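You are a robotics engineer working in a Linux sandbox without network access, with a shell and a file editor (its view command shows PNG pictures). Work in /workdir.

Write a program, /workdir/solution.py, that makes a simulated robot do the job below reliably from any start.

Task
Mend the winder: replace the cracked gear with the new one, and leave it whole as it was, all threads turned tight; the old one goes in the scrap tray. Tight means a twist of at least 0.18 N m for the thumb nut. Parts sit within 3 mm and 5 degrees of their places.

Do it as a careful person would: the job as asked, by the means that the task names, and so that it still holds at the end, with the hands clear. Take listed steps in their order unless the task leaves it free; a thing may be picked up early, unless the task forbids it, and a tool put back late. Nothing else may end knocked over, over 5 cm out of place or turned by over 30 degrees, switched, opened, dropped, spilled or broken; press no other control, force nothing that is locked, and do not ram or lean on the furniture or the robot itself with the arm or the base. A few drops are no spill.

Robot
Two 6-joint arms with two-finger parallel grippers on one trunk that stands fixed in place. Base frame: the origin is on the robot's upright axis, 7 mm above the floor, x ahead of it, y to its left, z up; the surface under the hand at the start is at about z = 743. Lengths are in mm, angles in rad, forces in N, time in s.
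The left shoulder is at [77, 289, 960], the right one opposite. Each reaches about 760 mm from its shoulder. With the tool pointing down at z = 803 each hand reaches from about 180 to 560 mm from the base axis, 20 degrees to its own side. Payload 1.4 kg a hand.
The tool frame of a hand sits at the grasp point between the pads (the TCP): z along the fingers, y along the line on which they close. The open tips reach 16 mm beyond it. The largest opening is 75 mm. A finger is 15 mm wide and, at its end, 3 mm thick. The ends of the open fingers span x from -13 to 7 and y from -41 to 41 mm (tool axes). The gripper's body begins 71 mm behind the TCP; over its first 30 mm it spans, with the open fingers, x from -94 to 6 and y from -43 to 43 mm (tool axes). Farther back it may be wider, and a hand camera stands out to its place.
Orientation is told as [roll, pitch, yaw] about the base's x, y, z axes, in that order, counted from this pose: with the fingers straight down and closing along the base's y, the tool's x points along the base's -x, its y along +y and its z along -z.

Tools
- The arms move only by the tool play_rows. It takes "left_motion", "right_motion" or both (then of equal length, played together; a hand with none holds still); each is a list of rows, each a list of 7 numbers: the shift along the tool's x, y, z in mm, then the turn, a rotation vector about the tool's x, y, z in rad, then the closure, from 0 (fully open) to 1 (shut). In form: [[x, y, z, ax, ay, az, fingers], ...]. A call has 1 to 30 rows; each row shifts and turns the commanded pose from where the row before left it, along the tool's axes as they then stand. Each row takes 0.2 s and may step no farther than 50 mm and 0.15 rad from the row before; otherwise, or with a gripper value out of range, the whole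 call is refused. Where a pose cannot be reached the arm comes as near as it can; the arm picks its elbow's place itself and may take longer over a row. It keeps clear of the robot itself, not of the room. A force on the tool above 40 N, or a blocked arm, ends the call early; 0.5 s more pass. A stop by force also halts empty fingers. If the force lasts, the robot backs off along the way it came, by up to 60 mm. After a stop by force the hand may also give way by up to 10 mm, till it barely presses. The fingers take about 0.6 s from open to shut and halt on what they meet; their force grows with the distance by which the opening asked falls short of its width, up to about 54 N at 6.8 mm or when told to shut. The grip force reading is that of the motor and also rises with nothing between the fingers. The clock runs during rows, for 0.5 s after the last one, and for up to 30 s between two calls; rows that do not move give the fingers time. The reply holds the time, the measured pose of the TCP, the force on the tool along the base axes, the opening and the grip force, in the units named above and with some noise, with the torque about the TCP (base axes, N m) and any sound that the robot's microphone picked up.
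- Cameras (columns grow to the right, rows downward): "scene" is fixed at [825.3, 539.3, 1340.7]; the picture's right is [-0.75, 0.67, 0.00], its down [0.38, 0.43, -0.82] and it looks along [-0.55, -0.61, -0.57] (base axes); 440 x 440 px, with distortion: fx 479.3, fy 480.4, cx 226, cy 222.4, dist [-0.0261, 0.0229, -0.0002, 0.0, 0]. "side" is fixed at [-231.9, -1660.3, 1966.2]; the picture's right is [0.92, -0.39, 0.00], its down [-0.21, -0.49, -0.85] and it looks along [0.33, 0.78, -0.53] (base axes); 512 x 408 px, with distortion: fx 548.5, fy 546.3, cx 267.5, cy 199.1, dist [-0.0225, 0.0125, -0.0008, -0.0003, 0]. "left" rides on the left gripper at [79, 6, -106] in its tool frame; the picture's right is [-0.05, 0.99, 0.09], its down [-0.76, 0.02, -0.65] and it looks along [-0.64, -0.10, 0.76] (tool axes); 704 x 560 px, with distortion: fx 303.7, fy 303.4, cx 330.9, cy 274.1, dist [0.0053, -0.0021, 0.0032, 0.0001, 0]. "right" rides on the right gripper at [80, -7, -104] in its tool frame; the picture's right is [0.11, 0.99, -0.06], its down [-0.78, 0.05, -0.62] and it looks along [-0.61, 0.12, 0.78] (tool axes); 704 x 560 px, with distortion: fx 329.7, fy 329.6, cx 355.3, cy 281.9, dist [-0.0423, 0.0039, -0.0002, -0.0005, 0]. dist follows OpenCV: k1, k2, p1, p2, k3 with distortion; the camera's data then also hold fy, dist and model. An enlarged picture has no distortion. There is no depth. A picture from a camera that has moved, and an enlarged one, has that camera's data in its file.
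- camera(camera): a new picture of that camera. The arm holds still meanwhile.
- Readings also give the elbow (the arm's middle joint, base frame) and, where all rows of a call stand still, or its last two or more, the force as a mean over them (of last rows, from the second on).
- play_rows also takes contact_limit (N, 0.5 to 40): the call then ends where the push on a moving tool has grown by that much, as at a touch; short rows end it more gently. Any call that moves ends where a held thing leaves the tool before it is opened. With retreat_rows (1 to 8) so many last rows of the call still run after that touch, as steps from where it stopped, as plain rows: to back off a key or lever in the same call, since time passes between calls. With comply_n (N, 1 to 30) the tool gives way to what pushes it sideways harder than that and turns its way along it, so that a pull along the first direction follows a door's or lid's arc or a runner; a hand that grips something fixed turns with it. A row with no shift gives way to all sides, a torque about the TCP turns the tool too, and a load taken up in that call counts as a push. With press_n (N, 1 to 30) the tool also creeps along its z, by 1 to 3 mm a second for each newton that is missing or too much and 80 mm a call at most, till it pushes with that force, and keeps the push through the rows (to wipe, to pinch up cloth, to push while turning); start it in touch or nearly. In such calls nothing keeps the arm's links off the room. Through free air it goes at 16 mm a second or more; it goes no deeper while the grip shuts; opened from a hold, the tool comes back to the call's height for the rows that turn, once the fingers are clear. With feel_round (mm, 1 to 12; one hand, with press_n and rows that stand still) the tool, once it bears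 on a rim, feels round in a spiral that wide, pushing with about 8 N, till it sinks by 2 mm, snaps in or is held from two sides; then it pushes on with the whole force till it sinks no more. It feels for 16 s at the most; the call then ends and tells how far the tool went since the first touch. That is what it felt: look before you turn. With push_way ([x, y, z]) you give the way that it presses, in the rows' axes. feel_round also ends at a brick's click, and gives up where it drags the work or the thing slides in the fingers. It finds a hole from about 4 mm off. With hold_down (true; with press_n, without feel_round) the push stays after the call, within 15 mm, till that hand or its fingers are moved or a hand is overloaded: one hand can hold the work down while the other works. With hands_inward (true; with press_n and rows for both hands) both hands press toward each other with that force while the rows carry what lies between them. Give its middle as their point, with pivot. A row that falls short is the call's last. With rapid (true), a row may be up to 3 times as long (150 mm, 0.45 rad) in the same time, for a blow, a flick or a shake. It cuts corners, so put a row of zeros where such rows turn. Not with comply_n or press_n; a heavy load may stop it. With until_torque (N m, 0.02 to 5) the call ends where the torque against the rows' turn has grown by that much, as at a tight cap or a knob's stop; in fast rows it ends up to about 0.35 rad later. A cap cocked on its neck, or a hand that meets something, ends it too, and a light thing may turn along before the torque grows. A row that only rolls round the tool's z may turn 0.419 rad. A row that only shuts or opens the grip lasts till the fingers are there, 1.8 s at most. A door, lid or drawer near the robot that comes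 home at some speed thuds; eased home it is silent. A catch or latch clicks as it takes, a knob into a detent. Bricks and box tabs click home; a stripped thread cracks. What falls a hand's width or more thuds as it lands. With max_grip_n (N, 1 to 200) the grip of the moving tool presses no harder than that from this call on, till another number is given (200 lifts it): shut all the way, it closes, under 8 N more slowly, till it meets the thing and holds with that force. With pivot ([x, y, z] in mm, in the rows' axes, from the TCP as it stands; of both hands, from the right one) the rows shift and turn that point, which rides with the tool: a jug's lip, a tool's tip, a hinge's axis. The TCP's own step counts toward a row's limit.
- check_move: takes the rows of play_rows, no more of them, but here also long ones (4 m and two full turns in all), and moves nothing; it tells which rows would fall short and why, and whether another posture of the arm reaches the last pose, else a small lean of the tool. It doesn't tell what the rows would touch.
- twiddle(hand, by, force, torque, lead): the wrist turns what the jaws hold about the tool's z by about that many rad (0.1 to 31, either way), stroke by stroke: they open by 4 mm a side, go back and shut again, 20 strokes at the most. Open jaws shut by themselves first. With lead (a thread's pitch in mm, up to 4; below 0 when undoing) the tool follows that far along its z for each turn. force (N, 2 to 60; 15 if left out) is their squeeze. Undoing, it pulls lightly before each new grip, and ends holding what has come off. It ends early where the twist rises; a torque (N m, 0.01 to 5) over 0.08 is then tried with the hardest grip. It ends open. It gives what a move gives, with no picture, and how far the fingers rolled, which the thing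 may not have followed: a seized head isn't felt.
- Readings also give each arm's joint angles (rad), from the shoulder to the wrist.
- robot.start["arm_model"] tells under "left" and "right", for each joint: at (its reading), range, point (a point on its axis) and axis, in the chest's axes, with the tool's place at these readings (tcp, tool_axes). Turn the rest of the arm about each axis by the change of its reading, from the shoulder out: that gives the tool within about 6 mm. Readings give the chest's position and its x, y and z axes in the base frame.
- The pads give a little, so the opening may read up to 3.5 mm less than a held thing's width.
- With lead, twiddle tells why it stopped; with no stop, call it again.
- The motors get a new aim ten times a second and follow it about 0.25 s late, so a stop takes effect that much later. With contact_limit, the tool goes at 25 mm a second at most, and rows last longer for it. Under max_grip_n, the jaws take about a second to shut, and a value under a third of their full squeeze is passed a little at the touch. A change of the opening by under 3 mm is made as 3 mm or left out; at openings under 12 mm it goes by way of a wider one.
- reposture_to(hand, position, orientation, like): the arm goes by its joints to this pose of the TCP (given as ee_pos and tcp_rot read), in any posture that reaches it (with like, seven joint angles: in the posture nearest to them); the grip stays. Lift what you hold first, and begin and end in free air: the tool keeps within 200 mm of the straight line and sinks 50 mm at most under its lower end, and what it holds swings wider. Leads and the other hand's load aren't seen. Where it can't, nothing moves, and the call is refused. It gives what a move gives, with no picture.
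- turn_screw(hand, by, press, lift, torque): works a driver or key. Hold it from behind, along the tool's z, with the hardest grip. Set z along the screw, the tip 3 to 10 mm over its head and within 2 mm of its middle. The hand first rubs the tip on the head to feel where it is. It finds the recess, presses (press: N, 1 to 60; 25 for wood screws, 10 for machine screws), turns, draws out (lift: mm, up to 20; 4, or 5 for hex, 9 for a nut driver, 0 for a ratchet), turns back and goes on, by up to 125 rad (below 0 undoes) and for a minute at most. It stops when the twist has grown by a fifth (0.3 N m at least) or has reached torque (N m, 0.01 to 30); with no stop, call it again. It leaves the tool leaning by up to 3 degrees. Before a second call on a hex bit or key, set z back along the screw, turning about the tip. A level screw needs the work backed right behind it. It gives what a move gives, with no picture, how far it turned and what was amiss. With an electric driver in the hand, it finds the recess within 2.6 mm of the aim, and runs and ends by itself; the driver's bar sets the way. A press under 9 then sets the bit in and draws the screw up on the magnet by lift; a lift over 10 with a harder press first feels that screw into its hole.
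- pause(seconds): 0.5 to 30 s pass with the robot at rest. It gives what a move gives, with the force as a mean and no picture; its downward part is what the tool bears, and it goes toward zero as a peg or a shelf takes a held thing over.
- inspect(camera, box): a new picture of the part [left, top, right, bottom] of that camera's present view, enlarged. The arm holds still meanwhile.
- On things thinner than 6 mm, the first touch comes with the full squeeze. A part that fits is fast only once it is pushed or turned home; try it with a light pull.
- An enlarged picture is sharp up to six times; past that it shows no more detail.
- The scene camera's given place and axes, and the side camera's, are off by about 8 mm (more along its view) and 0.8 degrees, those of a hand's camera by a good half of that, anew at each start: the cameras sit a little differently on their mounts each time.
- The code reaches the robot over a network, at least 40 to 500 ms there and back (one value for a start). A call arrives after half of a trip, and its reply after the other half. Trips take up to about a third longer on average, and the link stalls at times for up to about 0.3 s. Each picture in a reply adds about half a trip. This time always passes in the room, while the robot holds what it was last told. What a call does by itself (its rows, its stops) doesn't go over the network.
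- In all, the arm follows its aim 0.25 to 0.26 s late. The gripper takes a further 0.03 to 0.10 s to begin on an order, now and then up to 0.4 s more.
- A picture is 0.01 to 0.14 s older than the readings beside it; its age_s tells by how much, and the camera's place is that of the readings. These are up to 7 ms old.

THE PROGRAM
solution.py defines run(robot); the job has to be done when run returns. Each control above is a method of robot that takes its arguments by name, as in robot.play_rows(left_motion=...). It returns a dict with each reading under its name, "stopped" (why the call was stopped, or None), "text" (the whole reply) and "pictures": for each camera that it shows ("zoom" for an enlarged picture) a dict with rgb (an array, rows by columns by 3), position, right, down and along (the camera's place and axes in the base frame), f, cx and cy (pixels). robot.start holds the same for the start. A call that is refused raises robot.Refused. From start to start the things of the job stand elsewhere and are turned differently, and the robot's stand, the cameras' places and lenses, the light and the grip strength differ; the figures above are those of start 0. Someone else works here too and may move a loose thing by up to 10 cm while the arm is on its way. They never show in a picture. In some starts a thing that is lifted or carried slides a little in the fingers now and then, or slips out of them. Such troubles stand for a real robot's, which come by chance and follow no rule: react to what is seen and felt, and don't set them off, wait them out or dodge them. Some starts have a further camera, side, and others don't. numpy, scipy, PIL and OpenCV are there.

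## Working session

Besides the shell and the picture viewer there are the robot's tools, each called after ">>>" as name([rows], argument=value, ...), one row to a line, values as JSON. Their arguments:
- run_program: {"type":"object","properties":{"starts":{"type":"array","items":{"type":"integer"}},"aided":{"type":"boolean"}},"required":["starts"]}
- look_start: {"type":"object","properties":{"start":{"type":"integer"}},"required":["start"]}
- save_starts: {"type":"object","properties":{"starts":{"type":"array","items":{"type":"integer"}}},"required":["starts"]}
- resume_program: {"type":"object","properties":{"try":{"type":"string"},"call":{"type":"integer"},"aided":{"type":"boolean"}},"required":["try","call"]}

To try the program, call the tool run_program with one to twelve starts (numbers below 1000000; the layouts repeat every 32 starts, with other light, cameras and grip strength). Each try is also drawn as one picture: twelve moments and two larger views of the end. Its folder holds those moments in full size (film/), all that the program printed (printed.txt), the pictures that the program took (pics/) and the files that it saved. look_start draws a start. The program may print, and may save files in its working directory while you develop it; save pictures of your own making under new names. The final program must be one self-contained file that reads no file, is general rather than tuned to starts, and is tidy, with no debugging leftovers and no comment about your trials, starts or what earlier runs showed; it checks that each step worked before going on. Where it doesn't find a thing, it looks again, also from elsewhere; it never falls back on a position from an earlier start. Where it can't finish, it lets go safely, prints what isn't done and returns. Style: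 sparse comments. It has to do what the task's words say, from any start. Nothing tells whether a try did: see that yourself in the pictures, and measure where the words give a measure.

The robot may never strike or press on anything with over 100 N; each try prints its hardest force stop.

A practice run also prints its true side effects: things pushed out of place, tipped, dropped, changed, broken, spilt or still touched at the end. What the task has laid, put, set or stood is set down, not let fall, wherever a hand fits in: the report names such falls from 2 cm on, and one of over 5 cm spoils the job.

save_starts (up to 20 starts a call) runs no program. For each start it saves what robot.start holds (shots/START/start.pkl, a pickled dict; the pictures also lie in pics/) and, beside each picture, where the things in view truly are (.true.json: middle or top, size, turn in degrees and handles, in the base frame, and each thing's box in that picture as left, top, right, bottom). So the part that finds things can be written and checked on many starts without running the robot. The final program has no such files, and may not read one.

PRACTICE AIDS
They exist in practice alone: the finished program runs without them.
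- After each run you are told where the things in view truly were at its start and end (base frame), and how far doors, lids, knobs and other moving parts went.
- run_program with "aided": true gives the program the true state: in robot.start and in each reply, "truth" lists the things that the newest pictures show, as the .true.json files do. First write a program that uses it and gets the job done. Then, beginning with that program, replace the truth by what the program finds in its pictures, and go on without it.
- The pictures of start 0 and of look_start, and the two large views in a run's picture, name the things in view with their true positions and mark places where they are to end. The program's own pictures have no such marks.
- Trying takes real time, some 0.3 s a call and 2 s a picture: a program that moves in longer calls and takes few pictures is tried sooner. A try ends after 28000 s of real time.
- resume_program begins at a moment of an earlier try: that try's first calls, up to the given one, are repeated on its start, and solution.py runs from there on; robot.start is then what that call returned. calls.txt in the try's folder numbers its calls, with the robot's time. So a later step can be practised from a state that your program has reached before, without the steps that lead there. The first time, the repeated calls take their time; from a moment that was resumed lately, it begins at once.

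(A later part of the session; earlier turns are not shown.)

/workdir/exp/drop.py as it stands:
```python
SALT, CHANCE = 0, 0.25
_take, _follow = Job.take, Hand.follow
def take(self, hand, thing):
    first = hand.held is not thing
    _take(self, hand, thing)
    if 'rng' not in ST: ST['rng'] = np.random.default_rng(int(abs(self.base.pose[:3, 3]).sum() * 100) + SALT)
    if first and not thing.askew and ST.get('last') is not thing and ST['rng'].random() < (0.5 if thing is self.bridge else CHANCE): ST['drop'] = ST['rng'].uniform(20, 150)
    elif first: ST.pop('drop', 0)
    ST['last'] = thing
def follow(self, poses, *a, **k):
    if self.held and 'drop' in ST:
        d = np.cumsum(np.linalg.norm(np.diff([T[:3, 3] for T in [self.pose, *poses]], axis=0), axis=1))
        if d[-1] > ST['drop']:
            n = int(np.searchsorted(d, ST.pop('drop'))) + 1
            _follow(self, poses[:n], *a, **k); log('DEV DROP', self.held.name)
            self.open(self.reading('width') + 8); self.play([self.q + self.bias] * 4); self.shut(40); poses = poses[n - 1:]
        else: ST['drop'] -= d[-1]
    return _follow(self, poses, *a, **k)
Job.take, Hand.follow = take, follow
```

>>> run_program(starts=[160,161,162,163,164,166,168,169,171,172,141,175], aided=true)

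```text
start 160: the program ran to its end; ended at 1528 s after 553 calls; force stops 0; side effects: none; picture: runs/028_start160/film.png
truly, at the start (base frame, mm): wool winder base middle [425.0, -14.0, 793.0], turned -75.0 degrees; large gear middle [418.0, 13.0, 784.0], turned -75.0 degrees; new gear middle [520.0, -218.0, 764.0], turned -104.0 degrees; gear bridge middle [425.0, -14.0, 784.0], turned -75.0 degrees; crank middle [418.0, 12.0, 809.0], turned -75.0 degrees; winding cone middle [439.0, -67.0, 833.0], turned -75.0 degrees; thumb nut middle [399.0, 85.0, 798.0], turned -75.0 degrees; cracked gear middle [442.0, -66.0, 784.0], turned -75.0 degrees; scrap tray top [442.0, 270.0, 751.0], turned -85.0 degrees; scrap tray middle [442.0, 270.0, 761.0], turned -85.0 degrees; leaflet middle [659.0, 37.0, 880.0], turned -79.0 degrees; pen cap middle [578.0, -317.0, 755.0], turned -46.0 degrees; felt pen middle [622.0, -275.0, 754.0], turned -46.0 degrees
truly, at the end (base frame, mm): wool winder base middle [425.0, -13.0, 793.0], turned -76.0 degrees; large gear middle [418.0, 13.0, 784.0], turned -74.0 degrees; new gear middle [438.0, -66.0, 784.0], turned -79.0 degrees; gear bridge middle [424.0, -13.0, 784.0], turned -76.0 degrees; crank middle [455.0, 135.0, 759.0], turned 92.0 degrees; winding cone middle [348.0, 169.0, 791.0], turned -64.0 degrees; thumb nut middle [399.0, 86.0, 798.0], turned 79.0 degrees; cracked gear middle [445.0, 270.0, 768.0], turned -40.0 degrees; scrap tray top [442.0, 270.0, 751.0], turned -85.0 degrees; scrap tray middle [442.0, 270.0, 761.0], turned -85.0 degrees; leaflet middle [659.0, 37.0, 880.0], turned -79.0 degrees; bobbin middle [679.0, 294.0, 757.0], turned -79.0 degrees; pen cap middle [578.0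, -317.0, 755.0], turned -46.0 degrees; thread tension dial middle [775.0, 131.0, 1017.0], turned to 41.1 degrees (shut 0.0, open 110.0); empty bobbin middle [669.0, 341.0, 757.0], turned -79.0 degrees; needle position dial middle [792.0, 46.0, 1017.0], turned to 24.0 degrees (shut 0.0, open 48.0)
truly, parts that move: needle position dial turns from 0 (shut) to 48 (open) degrees: 24 at the start, 24 to 24 on the way, 24 at the end; accessory drawer slides from 0 (shut) to 95 (open) mm: 0 at the start, 0 to 0 on the way, 0 at the end; thread tension dial turns from 0 (shut) to 110 (open) degrees: 41.1 at the start, 41.1 to 41.1 on the way, 41.1 at the end; sewing pedal turns from 0 (shut) to 12 (open) degrees: -0 at the start, -0 to -0 on the way, -0 at the end; thread take-up lever slides from 0 (shut) to 34 (open) mm: 0 at the start, 0 to 0 on the way, 0 at the end

start 161: the program ran to its end; ended at 811 s after 303 calls; force stops 0; side effects: none; picture: runs/028_start161/film.png
truly, at the start (base frame, mm): wool winder base middle [452.0, -223.0, 799.0], turned -68.0 degrees; large gear middle [442.0, -198.0, 790.0], turned -68.0 degrees; new gear middle [547.0, -363.0, 770.0], turned -84.0 degrees; gear bridge middle [452.0, -223.0, 791.0], turned -68.0 degrees; crank middle [441.0, -198.0, 816.0], turned -68.0 degrees; winding cone middle [473.0, -274.0, 840.0], turned -68.0 degrees; thumb nut middle [413.0, -129.0, 805.0], turned -68.0 degrees; cracked gear middle [476.0, -273.0, 790.0], turned -68.0 degrees; scrap tray top [306.0, 84.0, 758.0], turned -57.0 degrees; fabric swatch middle [298.0, 377.0, 755.0], its own corners [[204.0, 380.0, 755.0], [248.0, 303.0, 756.0], [389.0, 375.0, 755.0], [346.0, 452.0, 755.0]], 100% lying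 open; fabric swatch middle [372.0, 271.0, 754.0], its own corners [[279.0, 259.0, 754.0], [333.0, 190.0, 754.0], [462.0, 283.0, 754.0], [408.0, 352.0, 754.0]], 100% lying open; empty bobbin middle [474.0, 245.0, 764.0], turned -55.0 degrees; tailor chalk middle [421.0, 439.0, 757.0], turned 7.0 degrees; thimble middle [506.0, 354.0, 764.0], turned -26.0 degrees; bobbin middle [509.0, 269.0, 764.0], turned -55.0 degrees; tailor chalk middle [288.0, 520.0, 757.0], turned -44.0 degrees
truly, at the end (base frame, mm): wool winder base middle [452.0, -223.0, 799.0], turned -68.0 degrees; large gear middle [442.0, -198.0, 790.0], turned -68.0 degrees; new gear middle [519.0, -302.0, 788.0], turned -76.0 degrees; gear bridge middle [563.0, -486.0, 758.0], turned -38.0 degrees; crank middle [380.0, -30.0, 774.0], turned 7.0 degrees; winding cone middle [306.0, -63.0, 798.0], turned -22.0 degrees; thumb nut middle [301.0, -138.0, 764.0], turned 169.0 degrees; cracked gear middle [312.0, 89.0, 774.0], turned -12.0 degrees; scrap tray top [306.0, 84.0, 758.0], turned -57.0 degrees; fabric swatch middle [298.0, 377.0, 755.0], its own corners [[204.0, 380.0, 755.0], [248.0, 303.0, 756.0], [389.0, 375.0, 755.0], [346.0, 452.0, 755.0]], 100% lying open; tailor chalk middle [288.0, 520.0, 757.0], turned -44.0 degrees; fabric swatch middle [372.0, 271.0, 754.0], its own corners [[279.0, 259.0, 754.0], [333.0, 190.0, 754.0], [462.0, 283.0, 754.0], [408.0, 352.0, 754.0]], 100% lying open; tailor chalk middle [421.0, 439.0, 757.0], turned 7.0 degrees; leaflet middle [612.0, -77.0, 887.0], turned -55.0 degrees; ruler middle [261.0, 573.0, 755.0], turned 35.0 degrees; thimble middle [506.0, 354.0, 764.0], turned -26.0 degrees
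truly, parts that move: thread take-up lever slides from 0 (shut) to 34 (open) mm: 0 at the start, 0 to 0 on the way, 0 at the end; bobbin cover slides from 0 (shut) to 32 (open) mm: 0 at the start, 0 to 0 on the way, 0 at the end; thread tension dial turns from 0 (shut) to 110 (open) degrees: 41.1 at the start, 41.1 to 41.1 on the way, 41.1 at the end

start 162: the program ran to its end; ended at 123 s after 71 calls; force stops 0; side effects: none; picture: runs/028_start162/film.png
truly, at the start (base frame, mm): wool winder base middle [476.0, -54.0, 786.0], turned -84.0 degrees; large gear middle [473.0, -27.0, 777.0], turned -84.0 degrees; new gear middle [521.0, -261.0, 757.0], turned -74.0 degrees; gear bridge middle [476.0, -54.0, 777.0], turned -84.0 degrees; crank middle [473.0, -27.0, 802.0], turned -84.0 degrees; winding cone middle [482.0, -109.0, 826.0], turned -84.0 degrees; thumb nut middle [466.0, 47.0, 791.0], turned -84.0 degrees; cracked gear middle [485.0, -108.0, 777.0], turned -84.0 degrees; scrap tray top [516.0, 230.0, 744.0], turned -90.0 degrees; scrap tray middle [516.0, 230.0, 754.0], turned -90.0 degrees; leaflet middle [706.0, -85.0, 873.0], turned -90.0 degrees
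truly, at the end (base frame, mm): wool winder base middle [476.0, -54.0, 786.0], turned -84.0 degrees; large gear middle [473.0, -27.0, 777.0], turned -84.0 degrees; new gear middle [521.0, -261.0, 757.0], turned -74.0 degrees; gear bridge middle [476.0, -54.0, 777.0], turned -84.0 degrees; crank middle [473.0, -27.0, 802.0], turned -84.0 degrees; winding cone middle [572.0, -82.0, 771.0], turned 18.0 degrees; thumb nut middle [466.0, 47.0, 791.0], turned -84.0 degrees; cracked gear middle [485.0, -108.0, 777.0], turned -84.0 degrees; scrap tray top [516.0, 230.0, 744.0], turned -90.0 degrees; leaflet middle [706.0, -85.0, 873.0], turned -90.0 degrees; scrap tray middle [516.0, 230.0, 754.0], turned -90.0 degrees; needle position dial middle [837.0, -103.0, 1010.0], turned to 24.0 degrees (shut 0.0, open 48.0); stitch width dial middle [837.0, -213.0, 1010.0], turned to 0.0 degrees (shut 0.0, open 88.0); thread tension dial middle [837.0, -16.0, 1010.0], turned to 41.1 degrees (shut 0.0, open 110.0); felt pen middle [645.0, -428.0, 746.0], turned 7.0 degrees; sewing machine middle [879.0, -121.0, 893.0], turned -90.0 degrees
truly, parts that move: thread tension dial turns from 0 (shut) to 110 (open) degrees: 41.1 at the start, 41.1 to 41.1 on the way, 41.1 at the end; needle position dial turns from 0 (shut) to 48 (open) degrees: 24 at the start, 24 to 24 on the way, 24 at the end; carrying handle turns from 0 (shut) to 90 (open) degrees: -0 at the start, -0 to -0 on the way, -0 at the end; stitch width dial turns from 0 (shut) to 88 (open) degrees: 0 at the start, 0 to 0 on the way, 0 at the end

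start 163: the program ran to its end; ended at 878 s after 195 calls; force stops 0; side effects: none; picture: runs/028_start163/film.png
truly, at the start (base frame, mm): wool winder base middle [489.0, 44.0, 798.0], turned -72.0 degrees; large gear middle [481.0, 70.0, 789.0], turned -72.0 degrees; new gear middle [593.0, -201.0, 769.0], turned -94.0 degrees; gear bridge middle [489.0, 44.0, 790.0], turned -72.0 degrees; crank middle [480.0, 70.0, 815.0], turned -72.0 degrees; winding cone middle [506.0, -8.0, 839.0], turned -72.0 degrees; thumb nut middle [457.0, 141.0, 804.0], turned -72.0 degrees; cracked gear middle [509.0, -7.0, 789.0], turned -72.0 degrees; scrap tray top [475.0, 315.0, 757.0], turned -53.0 degrees; scrap tray middle [475.0, 315.0, 767.0], turned -53.0 degrees
truly, at the end (base frame, mm): wool winder base middle [489.0, 44.0, 798.0], turned -72.0 degrees; large gear middle [481.0, 70.0, 789.0], turned -72.0 degrees; new gear middle [593.0, -201.0, 769.0], turned -94.0 degrees; gear bridge middle [489.0, 44.0, 790.0], turned -72.0 degrees; crank middle [601.0, 21.0, 764.0], turned -124.0 degrees; winding cone middle [555.0, -345.0, 797.0], turned -110.0 degrees; thumb nut middle [457.0, 141.0, 804.0], turned -72.0 degrees; cracked gear middle [509.0, -7.0, 789.0], turned -71.0 degrees; scrap tray top [475.0, 315.0, 757.0], turned -53.0 degrees; scrap tray middle [475.0, 315.0, 767.0], turned -53.0 degrees; leaflet middle [738.0, 22.0, 885.0], turned -78.0 degrees; bobbin middle [756.0, 279.0, 762.0], turned -78.0 degrees; empty bobbin middle [747.0, 326.0, 762.0], turned -78.0 degrees; fabric swatch middle [653.0, 436.0, 753.0], its own corners [[562.0, 463.0, 753.0], [586.0, 377.0, 753.0], [741.0, 413.0, 753.0], [718.0, 498.0, 753.0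]], 100% lying open; empty bobbin middle [737.0, 373.0, 762.0], turned -78.0 degrees; bobbin tray middle [767.0, 329.0, 759.0], turned -78.0 degrees
truly, parts that move: stitch length dial turns from 0 (shut) to 200 (open) degrees: 100 at the start, 100 to 100 on the way, 100 at the end; stitch width dial turns from 0 (shut) to 88 (open) degrees: 0 at the start, 0 to 0 on the way, 0 at the end; needle position dial turns from 0 (shut) to 48 (open) degrees: 24 at the start, 24 to 24 on the way, 24 at the end; thread tension dial turns from 0 (shut) to 110 (open) degrees: 41.1 at the start, 41.1 to 41.1 on the way, 41.1 at the end; sewing pedal turns from 0 (shut) to 12 (open) degrees: -0 at the start, -0 to -0 on the way, -0 at the end

start 164: the program ran to its end; ended at 2179 s after 977 calls; force stops 0; side effects: none; picture: runs/028_start164/film.png
truly, at the start (base frame, mm): wool winder base middle [446.0, -27.0, 796.0], turned -45.0 degrees; large gear middle [427.0, -8.0, 787.0], turned -45.0 degrees; new gear middle [687.0, -202.0, 767.0], turned -46.0 degrees; gear bridge middle [446.0, -27.0, 788.0], turned -45.0 degrees; crank middle [426.0, -8.0, 813.0], turned -45.0 degrees; winding cone middle [484.0, -66.0, 837.0], turned -45.0 degrees; thumb nut middle [374.0, 45.0, 802.0], turned -45.0 degrees; cracked gear middle [487.0, -64.0, 787.0], turned -45.0 degrees; scrap tray top [316.0, 164.0, 755.0], turned -41.0 degrees; scrap tray middle [316.0, 164.0, 765.0], turned -41.0 degrees; fabric swatch middle [352.0, 380.0, 751.0], its own corners [[262.0, 353.0, 751.0], [328.0, 294.0, 751.0], [439.0, 408.0, 751.0], [373.0, 467.0, 751.0]], 100% lying open; empty bobbin middle [491.0, 337.0, 761.0], turned -46.0 degrees; bobbin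 middle [524.0, 303.0, 761.0], turned -46.0 degrees; empty bobbin middle [457.0, 372.0, 761.0], turned -46.0 degrees; bobbin tray middle [506.0, 352.0, 757.0], turned -46.0 degrees; leaflet middle [647.0, 78.0, 884.0], turned -46.0 degrees
truly, at the end (base frame, mm): wool winder base middle [445.0, -27.0, 796.0], turned -45.0 degrees; large gear middle [426.0, -8.0, 787.0], turned -45.0 degrees; new gear middle [484.0, -66.0, 787.0], turned -45.0 degrees; gear bridge middle [446.0, -27.0, 788.0], turned -45.0 degrees; crank middle [583.0, -157.0, 771.0], turned -75.0 degrees; winding cone middle [264.0, 75.0, 795.0], turned -7.0 degrees; thumb nut middle [302.0, 50.0, 761.0], turned -95.0 degrees; cracked gear middle [315.0, 168.0, 771.0], turned -47.0 degrees; scrap tray top [316.0, 164.0, 755.0], turned -41.0 degrees; scrap tray middle [316.0, 164.0, 765.0], turned -41.0 degrees; fabric swatch middle [352.0, 380.0, 751.0], its own corners [[262.0, 353.0, 751.0], [328.0, 294.0, 751.0], [439.0, 408.0, 751.0], [373.0, 467.0, 751.0]], 100% lying open; fabric swatch middle [261.0, 472.0, 752.0], its own corners [[168.0, 460.0, 752.0], [224.0, 391.0, 753.0], [351.0, 486.0, 752.0], [296.0, 554.0, 752.0]], 100% lying open; empty bobbin middle [457.0, 372.0, 761.0], turned -46.0 degrees; tailor chalk middle [361.0, 562.0, 754.0], turned 13.0 degrees; bobbin middle [487.0, 402.0, 761.0], turned -46.0 degrees; empty bobbin middle [491.0, 337.0, 761.0], turned -46.0 degrees
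truly, parts that move: bobbin cover slides from 0 (shut) to 32 (open) mm: 0 at the start, 0 to 0 on the way, 0 at the end; reverse lever slides from 0 (shut) to 20 (open) mm: -0 at the start, -0 to -0 on the way, -0 at the end; thread tension dial turns from 0 (shut) to 110 (open) degrees: 41.1 at the start, 41.1 to 41.1 on the way, 41.1 at the end; needle position dial turns from 0 (shut) to 48 (open) degrees: 24 at the start, 24 to 24 on the way, 24 at the end

start 166: the program ran to its end; ended at 918 s after 202 calls; force stops 0; side effects: winder crank on the floor; picture: runs/028_start166/film.png
truly, at the start (base frame, mm): wool winder base middle [471.0, 57.0, 798.0], turned -42.0 degrees; large gear middle [451.0, 75.0, 789.0], turned -42.0 degrees; new gear middle [610.0, -103.0, 769.0], turned -35.0 degrees; gear bridge middle [471.0, 57.0, 789.0], turned -42.0 degrees; crank middle [451.0, 75.0, 814.0], turned -42.0 degrees; winding cone middle [512.0, 21.0, 838.0], turned -42.0 degrees; thumb nut middle [395.0, 125.0, 803.0], turned -42.0 degrees; cracked gear middle [514.0, 23.0, 789.0], turned -42.0 degrees; scrap tray top [320.0, 217.0, 756.0], turned -34.0 degrees; scrap tray middle [320.0, 217.0, 766.0], turned -34.0 degrees; fabric swatch middle [336.0, 451.0, 753.0], its own corners [[248.0, 418.0, 753.0], [317.0, 363.0, 753.0], [421.0, 484.0, 753.0], [351.0, 539.0, 753.0]], 100% lying open; empty bobbin middle [477.0, 418.0, 762.0], turned -42.0 degrees; bobbin middle [513.0, 386.0, 762.0], turned -42.0 degrees; empty bobbin middle [441.0, 450.0, 762.0], turned -42.0 degrees; bobbin tray middle [492.0, 433.0, 758.0], turned -42.0 degrees; bobbin middle [505.0, 449.0, 762.0], turned -42.0 degrees
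truly, at the end (base frame, mm): wool winder base middle [471.0, 57.0, 798.0], turned -42.0 degrees; large gear middle [451.0, 75.0, 789.0], turned -41.0 degrees; new gear middle [610.0, -103.0, 769.0], turned -35.0 degrees; gear bridge middle [471.0, 57.0, 789.0], turned -42.0 degrees; crank middle [312.0, -339.0, 22.0], turned -75.0 degrees; winding cone middle [664.0, -207.0, 796.0], turned -85.0 degrees; thumb nut middle [395.0, 125.0, 803.0], turned -42.0 degrees; cracked gear middle [515.0, 24.0, 789.0], turned -42.0 degrees; scrap tray top [320.0, 217.0, 756.0], turned -34.0 degrees; scrap tray middle [320.0, 217.0, 766.0], turned -34.0 degrees; fabric swatch middle [336.0, 451.0, 753.0], its own corners [[248.0, 418.0, 753.0], [317.0, 363.0, 753.0], [421.0, 484.0, 753.0], [351.0, 539.0, 753.0]], 100% lying open; empty bobbin middle [477.0, 418.0, 762.0], turned -42.0 degrees; empty bobbin middle [441.0, 450.0, 762.0], turned -42.0 degrees; bobbin middle [513.0, 386.0, 762.0], turned -42.0 degrees; bobbin tray middle [492.0, 433.0, 758.0], turned -42.0 degrees; bobbin middle [505.0, 449.0, 762.0], turned -42.0 degrees
truly, parts that move: bobbin cover slides from 0 (shut) to 32 (open) mm: 0 at the start, 0 to 0 on the way, 0 at the end; thread take-up lever slides from 0 (shut) to 34 (open) mm: 0 at the start, 0 to 0 on the way, 0 at the end; reverse lever slides from 0 (shut) to 20 (open) mm: -0 at the start, -0 to -0 on the way, -0 at the end; stitch length dial turns from 0 (shut) to 200 (open) degrees: 100 at the start, 100 to 100 on the way, 100 at the end; thread tension dial turns from 0 (shut) to 110 (open) degrees: 41.1 at the start, 41.1 to 41.1 on the way, 41.1 at the end; needle position dial turns from 0 (shut) to 48 (open) degrees: 24 at the start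, 24 to 24 on the way, 24 at the end; presser foot slides from 0 (shut) to 9 (open) mm: 8 at the start, 8 to 8 on the way, 8 at the end; stitch selector dial turns from 0 (shut) to 180 (open) degrees: 60 at the start, 60 to 60 on the way, 60 at the end

start 168: the program ran to its end; ended at 831 s after 341 calls; force stops 0; side effects: none; picture: runs/028_start168/film.png
truly, at the start (base frame, mm): wool winder base middle [461.0, 3.0, 790.0], turned -99.0 degrees; large gear middle [465.0, 30.0, 781.0], turned -99.0 degrees; new gear middle [455.0, -267.0, 761.0], turned -69.0 degrees; gear bridge middle [461.0, 3.0, 782.0], turned -99.0 degrees; crank middle [465.0, 30.0, 807.0], turned -99.0 degrees; winding cone middle [453.0, -51.0, 831.0], turned -99.0 degrees; thumb nut middle [476.0, 104.0, 796.0], turned -99.0 degrees; cracked gear middle [456.0, -51.0, 781.0], turned -99.0 degrees; scrap tray top [510.0, 274.0, 749.0], turned -66.0 degrees; leaflet middle [687.0, -55.0, 877.0], turned -89.0 degrees; scrap tray middle [510.0, 274.0, 759.0], turned -66.0 degrees
truly, at the end (base frame, mm): wool winder base middle [461.0, 3.0, 790.0], turned -99.0 degrees; large gear middle [465.0, 30.0, 781.0], turned -99.0 degrees; new gear middle [453.0, -51.0, 781.0], turned -99.0 degrees; gear bridge middle [461.0, 3.0, 782.0], turned -99.0 degrees; crank middle [417.0, 184.0, 765.0], turned -82.0 degrees; winding cone middle [428.0, -171.0, 789.0], turned -127.0 degrees; thumb nut middle [480.0, 185.0, 758.0], turned -139.0 degrees; cracked gear middle [511.0, 273.0, 765.0], turned -66.0 degrees; scrap tray top [510.0, 274.0, 749.0], turned -66.0 degrees; scrap tray middle [510.0, 274.0, 759.0], turned -66.0 degrees; leaflet middle [687.0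, -55.0, 877.0], turned -89.0 degrees; bobbin middle [753.0, 193.0, 755.0], turned -89.0 degrees; empty bobbin middle [753.0, 241.0, 755.0], turned -89.0 degrees; fabric swatch middle [682.0, 368.0, 745.0], its own corners [[598.0, 411.0, 745.0], [605.0, 322.0, 745.0], [764.0, 328.0, 745.0], [757.0, 416.0, 745.0]], 100% lying open; empty bobbin middle [752.0, 289.0, 755.0], turned -89.0 degrees; bobbin tray middle [774.0, 241.0, 751.0], turned -89.0 degrees
truly, parts that move: stitch length dial turns from 0 (shut) to 200 (open) degrees: 100 at the start, 100 to 100 on the way, 100 at the end; stitch width dial turns from 0 (shut) to 88 (open) degrees: 0 at the start, 0 to 0 on the way, 0 at the end; bobbin cover slides from 0 (shut) to 32 (open) mm: 0 at the start, 0 to 0 on the way, 0 at the end; needle position dial turns from 0 (shut) to 48 (open) degrees: 24 at the start, 24 to 24 on the way, 24 at the end; thread tension dial turns from 0 (shut) to 110 (open) degrees: 41.1 at the start, 41.1 to 41.1 on the way, 41.1 at the end; needle bar slides from 0 (shut) to 26 (open) mm: 0 at the start, 0 to 0 on the way, 0 at the end; sewing pedal turns from 0 (shut) to 12 (open) degrees: -0 at the start, -0 to -0 on the way, -0 at the end; power switch slides from 0 (shut) to 9 (open) mm: -0 at the start, -0 to -0 on the way, -0 at the end

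start 169: the program ran to its end; ended at 1500 s after 662 calls; force stops 0; side effects: none; picture: runs/028_start169/film.png
truly, at the start (base frame, mm): wool winder base middle [465.0, 7.0, 803.0], turned -97.0 degrees; large gear middle [468.0, 34.0, 794.0], turned -97.0 degrees; new gear middle [486.0, -252.0, 774.0], turned -55.0 degrees; gear bridge middle [465.0, 7.0, 794.0], turned -97.0 degrees; crank middle [468.0, 34.0, 819.0], turned -97.0 degrees; winding cone middle [459.0, -48.0, 843.0], turned -97.0 degrees; thumb nut middle [477.0, 108.0, 808.0], turned -97.0 degrees; cracked gear middle [462.0, -48.0, 794.0], turned -97.0 degrees; scrap tray top [528.0, 228.0, 761.0], turned -85.0 degrees; scrap tray middle [528.0, 228.0, 771.0], turned -85.0 degrees; pen cap middle [574.0, -482.0, 764.0], turned -18.0 degrees; felt pen middle [593.0, -423.0, 763.0], turned -18.0 degrees
truly, at the end (base frame, mm): wool winder base middle [464.0, 7.0, 803.0], turned -96.0 degrees; large gear middle [467.0, 35.0, 794.0], turned -93.0 degrees; new gear middle [459.0, -47.0, 794.0], turned -105.0 degrees; gear bridge middle [464.0, 7.0, 794.0], turned -96.0 degrees; crank middle [467.0, 35.0, 819.0], turned -93.0 degrees; winding cone middle [459.0, -47.0, 843.0], turned -104.0 degrees; thumb nut middle [475.0, 109.0, 808.0], turned 19.0 degrees; cracked gear middle [531.0, 228.0, 778.0], turned -85.0 degrees; scrap tray top [528.0, 228.0, 761.0], turned -85.0 degrees; scrap tray middle [528.0, 228.0, 771.0], turned -85.0 degrees; pen cap middle [574.0, -482.0, 764.0], turned -18.0 degrees; felt pen middle [593.0, -423.0, 763.0], turned -18.0 degrees; fabric swatch middle [686.0, 347.0, 758.0], its own corners [[604.0, 392.0, 757.0], [608.0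, 304.0, 757.0], [767.0, 304.0, 758.0], [763.0, 392.0, 757.0]], 100% lying open
truly, parts that move: stitch length dial turns from 0 (shut) to 200 (open) degrees: 100 at the start, 100 to 100 on the way, 100 at the end; stitch selector dial turns from 0 (shut) to 180 (open) degrees: 60 at the start, 60 to 60 on the way, 60 at the end; stitch width dial turns from 0 (shut) to 88 (open) degrees: 0 at the start, 0 to 0 on the way, 0 at the end; bobbin cover slides from 0 (shut) to 32 (open) mm: 0 at the start, 0 to 0 on the way, 0 at the end; needle position dial turns from 0 (shut) to 48 (open) degrees: 24 at the start, 24 to 24 on the way, 24 at the end; thread tension dial turns from 0 (shut) to 110 (open) degrees: 41.1 at the start, 41.1 to 41.1 on the way, 41.1 at the end; sewing pedal turns from 0 (shut) to 12 (open) degrees: -0 at the start, -0 to -0 on the way, -0 at the end; needle bar slides from 0 (shut) to 26 (open) mm: 0 at the start, 0 to 0 on the way, 0 at the end

start 171: the program ran to its end; ended at 1404 s after 482 calls; force stops 0; side effects: none; picture: runs/028_start171/film.png
truly, at the start (base frame, mm): wool winder base middle [455.0, 2.0, 804.0], turned -133.0 degrees; large gear middle [473.0, 21.0, 795.0], turned -133.0 degrees; new gear middle [346.0, -251.0, 775.0], turned -143.0 degrees; gear bridge middle [455.0, 2.0, 796.0], turned -133.0 degrees; crank middle [473.0, 21.0, 821.0], turned -133.0 degrees; winding cone middle [417.0, -39.0, 845.0], turned -133.0 degrees; thumb nut middle [524.0, 76.0, 810.0], turned -133.0 degrees; cracked gear middle [420.0, -41.0, 795.0], turned -133.0 degrees; scrap tray top [690.0, 136.0, 763.0], turned -145.0 degrees; leaflet middle [591.0, -211.0, 891.0], turned -131.0 degrees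; stitch length dial middle [588.0, -374.0, 993.0], turned to 100.0 degrees (shut 0.0, open 200.0); felt pen middle [346.0, -422.0, 765.0], turned -53.0 degrees; stitch selector dial middle [567.0, -397.0, 913.0], turned to 60.0 degrees (shut 0.0, open 180.0); reverse lever middle [600.0, -362.0, 919.0], slid to -0.0 (shut 0.0, open 20.0); stitch width dial middle [607.0, -394.0, 1028.0], turned to 0.0 degrees (shut 0.0, open 88.0); pen cap middle [297.0, -459.0, 766.0], turned -53.0 degrees
truly, at the end (base frame, mm): wool winder base middle [454.0, 3.0, 804.0], turned -132.0 degrees; large gear middle [472.0, 22.0, 795.0], turned -132.0 degrees; new gear middle [272.0, -265.0, 775.0], turned -80.0 degrees; gear bridge middle [351.0, -177.0, 763.0], turned -178.0 degrees; crank middle [552.0, 161.0, 779.0], turned -95.0 degrees; winding cone middle [295.0, -353.0, 803.0], turned 175.0 degrees; thumb nut middle [615.0, 219.0, 769.0], turned 151.0 degrees; cracked gear middle [303.0, -102.0, 775.0], turned -110.0 degrees; scrap tray top [690.0, 136.0, 763.0], turned -145.0 degrees; felt pen middle [346.0, -422.0, 765.0], turned -53.0 degrees; pen cap middle [297.0, -459.0, 766.0], turned -53.0 degrees; lint brush middle [427.0, -511.0, 763.0], turned -31.0 degrees; leaflet middle [591.0, -211.0, 891.0], turned -131.0 degrees; sewing pedal middle [282.0, -598.0, 796.0], turned to -0.0 degrees (shut 0.0, open 12.0); stitch selector dial middle [567.0, -397.0, 913.0], turned to 60.0 degrees (shut 0.0, open 180.0); foot control middle [283.0, -598.0, 772.0], turned -131.0 degrees
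truly, parts that move: stitch length dial turns from 0 (shut) to 200 (open) degrees: 100 at the start, 100 to 100 on the way, 100 at the end; stitch selector dial turns from 0 (shut) to 180 (open) degrees: 60 at the start, 60 to 60 on the way, 60 at the end; reverse lever slides from 0 (shut) to 20 (open) mm: -0 at the start, -0 to -0 on the way, -0 at the end; stitch width dial turns from 0 (shut) to 88 (open) degrees: 0 at the start, 0 to 0 on the way, 0 at the end; sewing pedal turns from 0 (shut) to 12 (open) degrees: -0 at the start, -0 to -0 on the way, -0 at the end; bobbin cover slides from 0 (shut) to 32 (open) mm: 0 at the start, 0 to 0 on the way, 0 at the end; thread take-up lever slides from 0 (shut) to 34 (open) mm: 0 at the start, 0 to 0 on the way, 0 at the end

start 172: the program ran to its end; ended at 1227 s after 525 calls; force stops 0; side effects: none; picture: runs/028_start172/film.png
truly, at the start (base frame, mm): wool winder base middle [366.0, 5.0, 803.0], turned -46.0 degrees; large gear middle [347.0, 25.0, 794.0], turned -46.0 degrees; new gear middle [615.0, -103.0, 774.0], turned -36.0 degrees; gear bridge middle [366.0, 5.0, 794.0], turned -46.0 degrees; crank middle [347.0, 24.0, 819.0], turned -46.0 degrees; winding cone middle [404.0, -34.0, 843.0], turned -46.0 degrees; thumb nut middle [295.0, 78.0, 808.0], turned -46.0 degrees; cracked gear middle [406.0, -32.0, 794.0], turned -46.0 degrees; scrap tray top [254.0, 195.0, 761.0], turned -41.0 degrees; scrap tray middle [254.0, 195.0, 771.0], turned -41.0 degrees; leaflet middle [566.0, 157.0, 890.0], turned -46.0 degrees; thread take-up lever middle [568.0, 320.0, 1029.0], slid to 0.0 (shut 0.0, open 34.0); thread tension dial middle [612.0, 298.0, 1027.0], turned to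 41.1 degrees (shut 0.0, open 110.0); bobbin middle [443.0, 383.0, 767.0], turned -46.0 degrees; empty bobbin middle [410.0, 418.0, 767.0], turned -46.0 degrees; needle position dial middle [673.0, 236.0, 1027.0], turned to 24.0 degrees (shut 0.0, open 48.0)
truly, at the end (base frame, mm): wool winder base middle [366.0, 5.0, 803.0], turned -46.0 degrees; large gear middle [347.0, 24.0, 794.0], turned -46.0 degrees; new gear middle [404.0, -34.0, 794.0], turned -45.0 degrees; gear bridge middle [365.0, 5.0, 794.0], turned -46.0 degrees; crank middle [588.0, -319.0, 777.0], turned -128.0 degrees; winding cone middle [503.0, -123.0, 801.0], turned -76.0 degrees; thumb nut middle [422.0, 100.0, 771.0], turned 143.0 degrees; cracked gear middle [258.0, 200.0, 778.0], turned 1.0 degrees; scrap tray top [254.0, 195.0, 761.0], turned -41.0 degrees; leaflet middle [566.0, 157.0, 890.0], turned -46.0 degrees; scrap tray middle [254.0, 195.0, 771.0], turned -41.0 degrees; bobbin tray middle [425.0, 432.0, 763.0], turned -46.0 degrees; stitch selector dial middle [750.0, 117.0, 911.0], turned to 60.0 degrees (shut 0.0, open 180.0); thread tension dial middle [612.0, 298.0, 1027.0], turned to 41.1 degrees (shut 0.0, open 110.0); sewing machine middle [715.0, 252.0, 910.0], turned -46.0 degrees; stitch length dial middle [728.0, 139.0, 991.0], turned to 100.0 degrees (shut 0.0, open 200.0)
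truly, parts that move: thread take-up lever slides from 0 (shut) to 34 (open) mm: 0 at the start, 0 to 0 on the way, 0 at the end; thread tension dial turns from 0 (shut) to 110 (open) degrees: 41.1 at the start, 41.1 to 41.1 on the way, 41.1 at the end; needle position dial turns from 0 (shut) to 48 (open) degrees: 24 at the start, 24 to 24 on the way, 24 at the end; stitch selector dial turns from 0 (shut) to 180 (open) degrees: 60 at the start, 60 to 60 on the way, 60 at the end; stitch length dial turns from 0 (shut) to 200 (open) degrees: 100 at the start, 100 to 100 on the way, 100 at the end

start 141: the program ran to its end; ended at 1666 s after 652 calls; force stops 0; side effects: none; picture: runs/028_start141/film.png
truly, at the start (base frame, mm): wool winder base middle [383.0, -115.0, 788.0], turned -73.0 degrees; large gear middle [375.0, -89.0, 779.0], turned -73.0 degrees; new gear middle [507.0, -309.0, 759.0], turned -61.0 degrees; gear bridge middle [383.0, -115.0, 780.0], turned -73.0 degrees; crank middle [374.0, -89.0, 805.0], turned -73.0 degrees; winding cone middle [399.0, -167.0, 829.0], turned -73.0 degrees; thumb nut middle [352.0, -18.0, 794.0], turned -73.0 degrees; cracked gear middle [402.0, -166.0, 779.0], turned -73.0 degrees; scrap tray top [275.0, 116.0, 747.0], turned -68.0 degrees; scrap tray middle [275.0, 116.0, 757.0], turned -68.0 degrees; leaflet middle [582.0, -19.0, 876.0], turned -58.0 degrees; bobbin middle [510.0, 228.0, 753.0], turned -58.0 degrees; thread tension dial middle [657.0, 110.0, 1013.0], turned to 41.1 degrees (shut 0.0, open 110.0); empty bobbin middle [484.0, 268.0, 753.0], turned -58.0 degrees; bobbin cover middle [623.0, 131.0, 815.0], slid to 0.0 (shut 0.0, open 32.0); fabric swatch middle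 [357.0, 339.0, 743.0], its own corners [[264.0, 332.0, 743.0], [315.0, 260.0, 743.0], [448.0, 348.0, 743.0], [397.0, 419.0, 743.0]], 100% lying open
truly, at the end (base frame, mm): wool winder base middle [383.0, -114.0, 788.0], turned -73.0 degrees; large gear middle [375.0, -88.0, 779.0], turned -72.0 degrees; new gear middle [399.0, -167.0, 779.0], turned -77.0 degrees; gear bridge middle [383.0, -114.0, 780.0], turned -73.0 degrees; crank middle [375.0, -88.0, 805.0], turned -72.0 degrees; winding cone middle [400.0, -167.0, 829.0], turned -77.0 degrees; thumb nut middle [353.0, -17.0, 794.0], turned 5.0 degrees; cracked gear middle [277.0, 116.0, 763.0], turned -23.0 degrees; scrap tray top [275.0, 116.0, 747.0], turned -68.0 degrees; fabric swatch middle [288.0, 449.0, 744.0], its own corners [[195.0, 456.0, 744.0], [235.0, 377.0, 745.0], [379.0, 443.0, 744.0], [340.0, 521.0, 744.0]], 100% lying open; fabric swatch middle [357.0, 339.0, 743.0], its own corners [[264.0, 332.0, 743.0], [315.0, 260.0, 743.0], [448.0, 348.0, 743.0], [397.0, 419.0, 743.0]], 100% lying open; empty bobbin middle [459.0, 309.0, 753.0], turned -58.0 degrees; tailor chalk middle [421.0, 506.0, 746.0], turned 22.0 degrees; tailor chalk middle [325.0, 571.0, 746.0], turned -83.0 degrees; bobbin middle [494.0, 332.0, 753.0], turned -58.0 degrees; thimble middle [498.0, 441.0, 753.0], turned -64.0 degrees
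truly, parts that move: thread tension dial turns from 0 (shut) to 110 (open) degrees: 41.1 at the start, 41.1 to 41.1 on the way, 41.1 at the end; bobbin cover slides from 0 (shut) to 32 (open) mm: 0 at the start, 0 to 0 on the way, 0 at the end; thread take-up lever slides from 0 (shut) to 34 (open) mm: 0 at the start, 0 to 0 on the way, 0 at the end; stitch selector dial turns from 0 (shut) to 180 (open) degrees: 60 at the start, 60 to 60 on the way, 60 at the end; needle position dial turns from 0 (shut) to 48 (open) degrees: 24 at the start, 24 to 24 on the way, 24 at the end; accessory drawer slides from 0 (shut) to 95 (open) mm: 0 at the start, 0 to 0 on the way, 0 at the end; feed dog slides from -3 (shut) to 3 (open) mm: -0 at the start, -0 to -0 on the way, -0 at the end

start 175: the program ran to its end; ended at 533 s after 212 calls; force stops 0; side effects: none; picture: runs/028_start175/film.png
truly, at the start (base frame, mm): wool winder base middle [426.0, -92.0, 793.0], turned -79.0 degrees; large gear middle [420.0, -65.0, 784.0], turned -79.0 degrees; new gear middle [542.0, -261.0, 764.0], turned -101.0 degrees; gear bridge middle [426.0, -92.0, 785.0], turned -79.0 degrees; crank middle [420.0, -66.0, 810.0], turned -79.0 degrees; winding cone middle [436.0, -146.0, 834.0], turned -79.0 degrees; thumb nut middle [406.0, 8.0, 799.0], turned -79.0 degrees; cracked gear middle [439.0, -145.0, 784.0], turned -79.0 degrees; scrap tray top [515.0, 231.0, 752.0], turned -77.0 degrees; scrap tray middle [515.0, 231.0, 762.0], turned -77.0 degrees; leaflet middle [658.0, -45.0, 881.0], turned -83.0 degrees; felt pen middle [620.0, -373.0, 754.0], turned 48.0 degrees
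truly, at the end (base frame, mm): wool winder base middle [425.0, -92.0, 793.0], turned -79.0 degrees; large gear middle [420.0, -66.0, 785.0], turned -76.0 degrees; new gear middle [542.0, -261.0, 764.0], turned -101.0 degrees; gear bridge middle [446.0, -22.0, 783.0], turned -64.0 degrees; crank middle [477.0, 92.0, 768.0], turned -78.0 degrees; winding cone middle [442.0, -366.0, 792.0], turned -117.0 degrees; thumb nut middle [444.0, 153.0, 758.0], turned -93.0 degrees; cracked gear middle [440.0, -145.0, 784.0], turned -81.0 degrees; scrap tray top [515.0, 231.0, 752.0], turned -77.0 degrees; leaflet middle [658.0, -45.0, 881.0], turned -83.0 degrees; scrap tray middle [515.0, 231.0, 762.0], turned -77.0 degrees; needle position dial middle [790.0, -46.0, 1018.0], turned to 24.0 degrees (shut 0.0, open 48.0); stitch length dial middle [777.0, -156.0, 982.0], turned to 100.0 degrees (shut 0.0, open 200.0); fabric swatch middle [603.0, 375.0, 748.0], its own corners [[515.0, 407.0, 748.0], [532.0, 321.0, 748.0], [689.0, 344.0, 748.0], [672.0, 431.0, 748.0]], 100% lying open; stitch width dial middle [804.0, -155.0, 1018.0], turned to 0.0 degrees (shut 0.0, open 88.0); bobbin middle [771.0, 76.0, 812.0], turned -83.0 degrees
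truly, parts that move: thread take-up lever slides from 0 (shut) to 34 (open) mm: 0 at the start, 0 to 0 on the way, 0 at the end; stitch length dial turns from 0 (shut) to 200 (open) degrees: 100 at the start, 100 to 100 on the way, 100 at the end; stitch width dial turns from 0 (shut) to 88 (open) degrees: 0 at the start, 0 to 0 on the way, 0 at the end; sewing pedal turns from 0 (shut) to 12 (open) degrees: -0 at the start, -0 to -0 on the way, -0 at the end; needle position dial turns from 0 (shut) to 48 (open) degrees: 24 at the start, 24 to 24 on the way, 24 at the end; feed dog slides from -3 (shut) to 3 (open) mm: -0 at the start, -0 to -0 on the way, -0 at the end
```

```bash
cd /workdir; for d in runs/028_*; do echo "== $d"; grep -E "DEV DROP|MISHAP|upright|ALL DONE|^\[[0-9]{2,}\] recognise [^s]" $d/log.txt | grep -v "slipped from" | sed -E 's/np.float64//g; s/([0-9]\.[0-9]{2})[0-9]+/\1/g' | cut -c1-120 | tail -n +2 | tail -8; grep FAILED $d/log.txt | tail -c 110; done
```

```text
== runs/028_start141
[224] DEV DROP bridge
[233] recognise bridge 0.86 False [80.2 39.8 21.2] y-18.1 t6.2 TRUE [81 40 10] y-18 t6
[233] upright 0.10 ((5.37e-08), (0.0))
[305] DEV DROP new gear
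[314] recognise new gear 0.64 False [222.4 61.8 0.3] y87.7 t0.1 TRUE [223 63 0] y11 t0
[366] DEV DROP bridge
[377] recognise bridge 0.87 False [391.4 73. -0. ] y-18.2 t1.3 TRUE [389 76 0] y-18 t0
[652] ALL DONE
== runs/028_start160
[215] upright 0.11 ((0.0), (0.0))
[286] DEV DROP new gear
[296] recognise new gear 0.57 False [160.4 107.7 1.1] y70.2 t0.1 TRUE [161 107 0] y-33 t0
[542] DEV DROP crank
[550] recognise crank 0.31 True [-154.7 70.5 25.5] y-5.9 t107.6 TRUE [-136 65 -10] y168 t109
[553] recognise crank 0.55 True [-154.3 72.3 19.6] y-23.3 t109.9 TRUE [-136 65 -10] y168 t109
[553] upright 1.91 None
[553] FAILED File "solution.py", line 2010, in run job.persist(*step); job.done = k + 1; checkpoint(job, name) ~~~~~~~~~
 Trouble(f"there is no room to move the {thing.name}") <run_path>.Trouble: there is no room to move the crank
== runs/028_start161
[86] DEV DROP crank
[95] recognise crank 0.67 False [-66.3 7.9 41.3] y8.8 t0.2 TRUE [-66 7 41] y9 t0
[294] DEV DROP new gear
[303] recognise new gear 0.79 False [98.8 32.4 29.3] y-50.2 t179.8 TRUE [98 33 18] y-8 t0
[303] upright 3.13 None
[303] FAILED ile "solution.py", line 2010, in run job.persist(*step); job.done = k + 1; checkpoint(job, name) ~~~~~~~~~~
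ouble(f"there is no room to move the {thing.name}") <run_path>.Trouble: there is no room to move the new gear
== runs/028_start162
[60] DEV DROP cone
[68] recognise cone 0.0 False [122.4 23. 5.1] y177.7 t95.0 TRUE [38 93 -13] y102 t111
[71] recognise cone 0.62 False [35.9 53.7 42.4] y89.6 t110.4 TRUE [38 93 -13] y102 t111
[71] upright 1.92 None
[71] FAILED File "solution.py", line 2010, in run job.persist(*step); job.done = k + 1; checkpoint(job, name) ~~~~~~~~~~
e Trouble(f"there is no room to move the {thing.name}") <run_path>.Trouble: there is no room to move the cone
== runs/028_start163
[82] DEV DROP crank
[97] recognise crank 0.18 False [-75.6 -20.8 16.3] y96.4 t50.0 TRUE [56 99 -15] y-52 t117
 1390, in find raise Trouble(f"the {thing.name} can't be found") <run_path>.Trouble: the crank can't be found
== runs/028_start164
[944] recognise thumb nut 0.0 False [-155.5 -47.9 -8.8] y-77.8 t3.7 TRUE [-156 -47 0] y-50 t180
[947] recognise thumb nut 0.0 False [-155.5 -47.8 -8.7] y177.7 t3.7 TRUE [-156 -47 0] y-50 t180
[949] recognise thumb nut 0.0 False [-155.4 -48.2 -8.4] y-81.9 t4.7 TRUE [-156 -47 0] y-50 t180
[957] recognise thumb nut 0.06 False [42.8 38.1 69.9] y-89.2 t96.9 TRUE [-156 -47 0] y-50 t180
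[964] recognise thumb nut 0.37 False [-157.2 -49.3 -1.6] y41.1 t3.5 TRUE [-156 -47 0] y-50 t180
[967] recognise thumb nut 0.38 False [-158.4 -44.4 16.9] y-22.7 t177.9 TRUE [-156 -47 0] y-50 t180
[969] recognise thumb nut 0.39 False [-158.5 -44. 16.1] y120.5 t177.6 TRUE [-156 -47 0] y-50 t180
[977] recognise thumb nut 0.01 True [77.9 42.8 13.4] y86.4 t45.7 TRUE [-156 -47 0] y-50 t180
0, in find raise Trouble(f"the {thing.name} can't be found") <run_path>.Trouble: the thumb nut can't be found
== runs/028_start166
[85] DEV DROP crank
 1390, in find raise Trouble(f"the {thing.name} can't be found") <run_path>.Trouble: the crank can't be found
== runs/028_start168
[333] DEV DROP thumb nut
[341] recognise thumb nut 0.51 False [-93.2 12.1 11.4] y92.9 t63.2 TRUE [-183 -10 -6] y-40 t90
[341] upright 1.10 None
[341] FAILED le "solution.py", line 2010, in run job.persist(*step); job.done = k + 1; checkpoint(job, name) ~~~~~~~~~~~
uble(f"there is no room to move the {thing.name}") <run_path>.Trouble: there is no room to move the thumb nut
== runs/028_start169
[68] upright 1.68 ((1.49e-08), (0.93))
[256] DEV DROP bridge
[267] recognise bridge 0.75 False [21.5 37.7 28.1] y-6.1 t0.9 TRUE [22 36 27] y-7 t2
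[567] DEV DROP crank
[575] recognise crank 0.69 True [-171.9 -50.4 1.2] y34.3 t0.2 TRUE [-172 -50 0] y34 t0
[610] MISHAP the cone isn't where it was
[617] recognise cone 0.66 False [308.1 69.2 0.8] y-153.8 t0.3 TRUE [306 67 0] y26 t0
[662] ALL DONE
== runs/028_start171
[300] DEV DROP new gear
[308] recognise new gear 0.57 False [270.2 91.6 0.6] y155.0 t0.2 TRUE [271 91 0] y0 t0
't get within reach of its place") <run_path>.Trouble: the cracked gear doesn't get within reach of its place
== runs/028_start172
[352] MISHAP the bridge doesn't sit right
[412] DEV DROP thumb nut
[423] recognise thumb nut 0.58 False [-78.6 113.2 14.6] y95.9 t90.4 TRUE [-85 121 -2] y-148 t90
[423] upright 1.57 ((1.57), (1.87))
[448] upright 1.56 ((1.56), (2.01))
[475] upright 1.58 ((1.58), (1.73))
[499] upright 1.56 ((1.56), (1.86))
[525] FAILED Traceback (most recent call last): File "solution.py", line 2010, in run job.persist(*step); job.done = k +
ight raise Trouble(f"the {thing.name} can't be stood up") <run_path>.Trouble: the thumb nut can't be stood up
== runs/028_start175
[202] DEV DROP bridge
[212] recognise bridge 0.78 False [-63. 52.3 14.6] y-171.1 t62.2 TRUE [-65 34 27] y15 t4
[212] upright 1.08 None
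[212] FAILED File "solution.py", line 2010, in run job.persist(*step); job.done = k + 1; checkpoint(job, name) ~~~~~~~~~
Trouble(f"there is no room to move the {thing.name}") <run_path>.Trouble: there is no room to move the bridge
```

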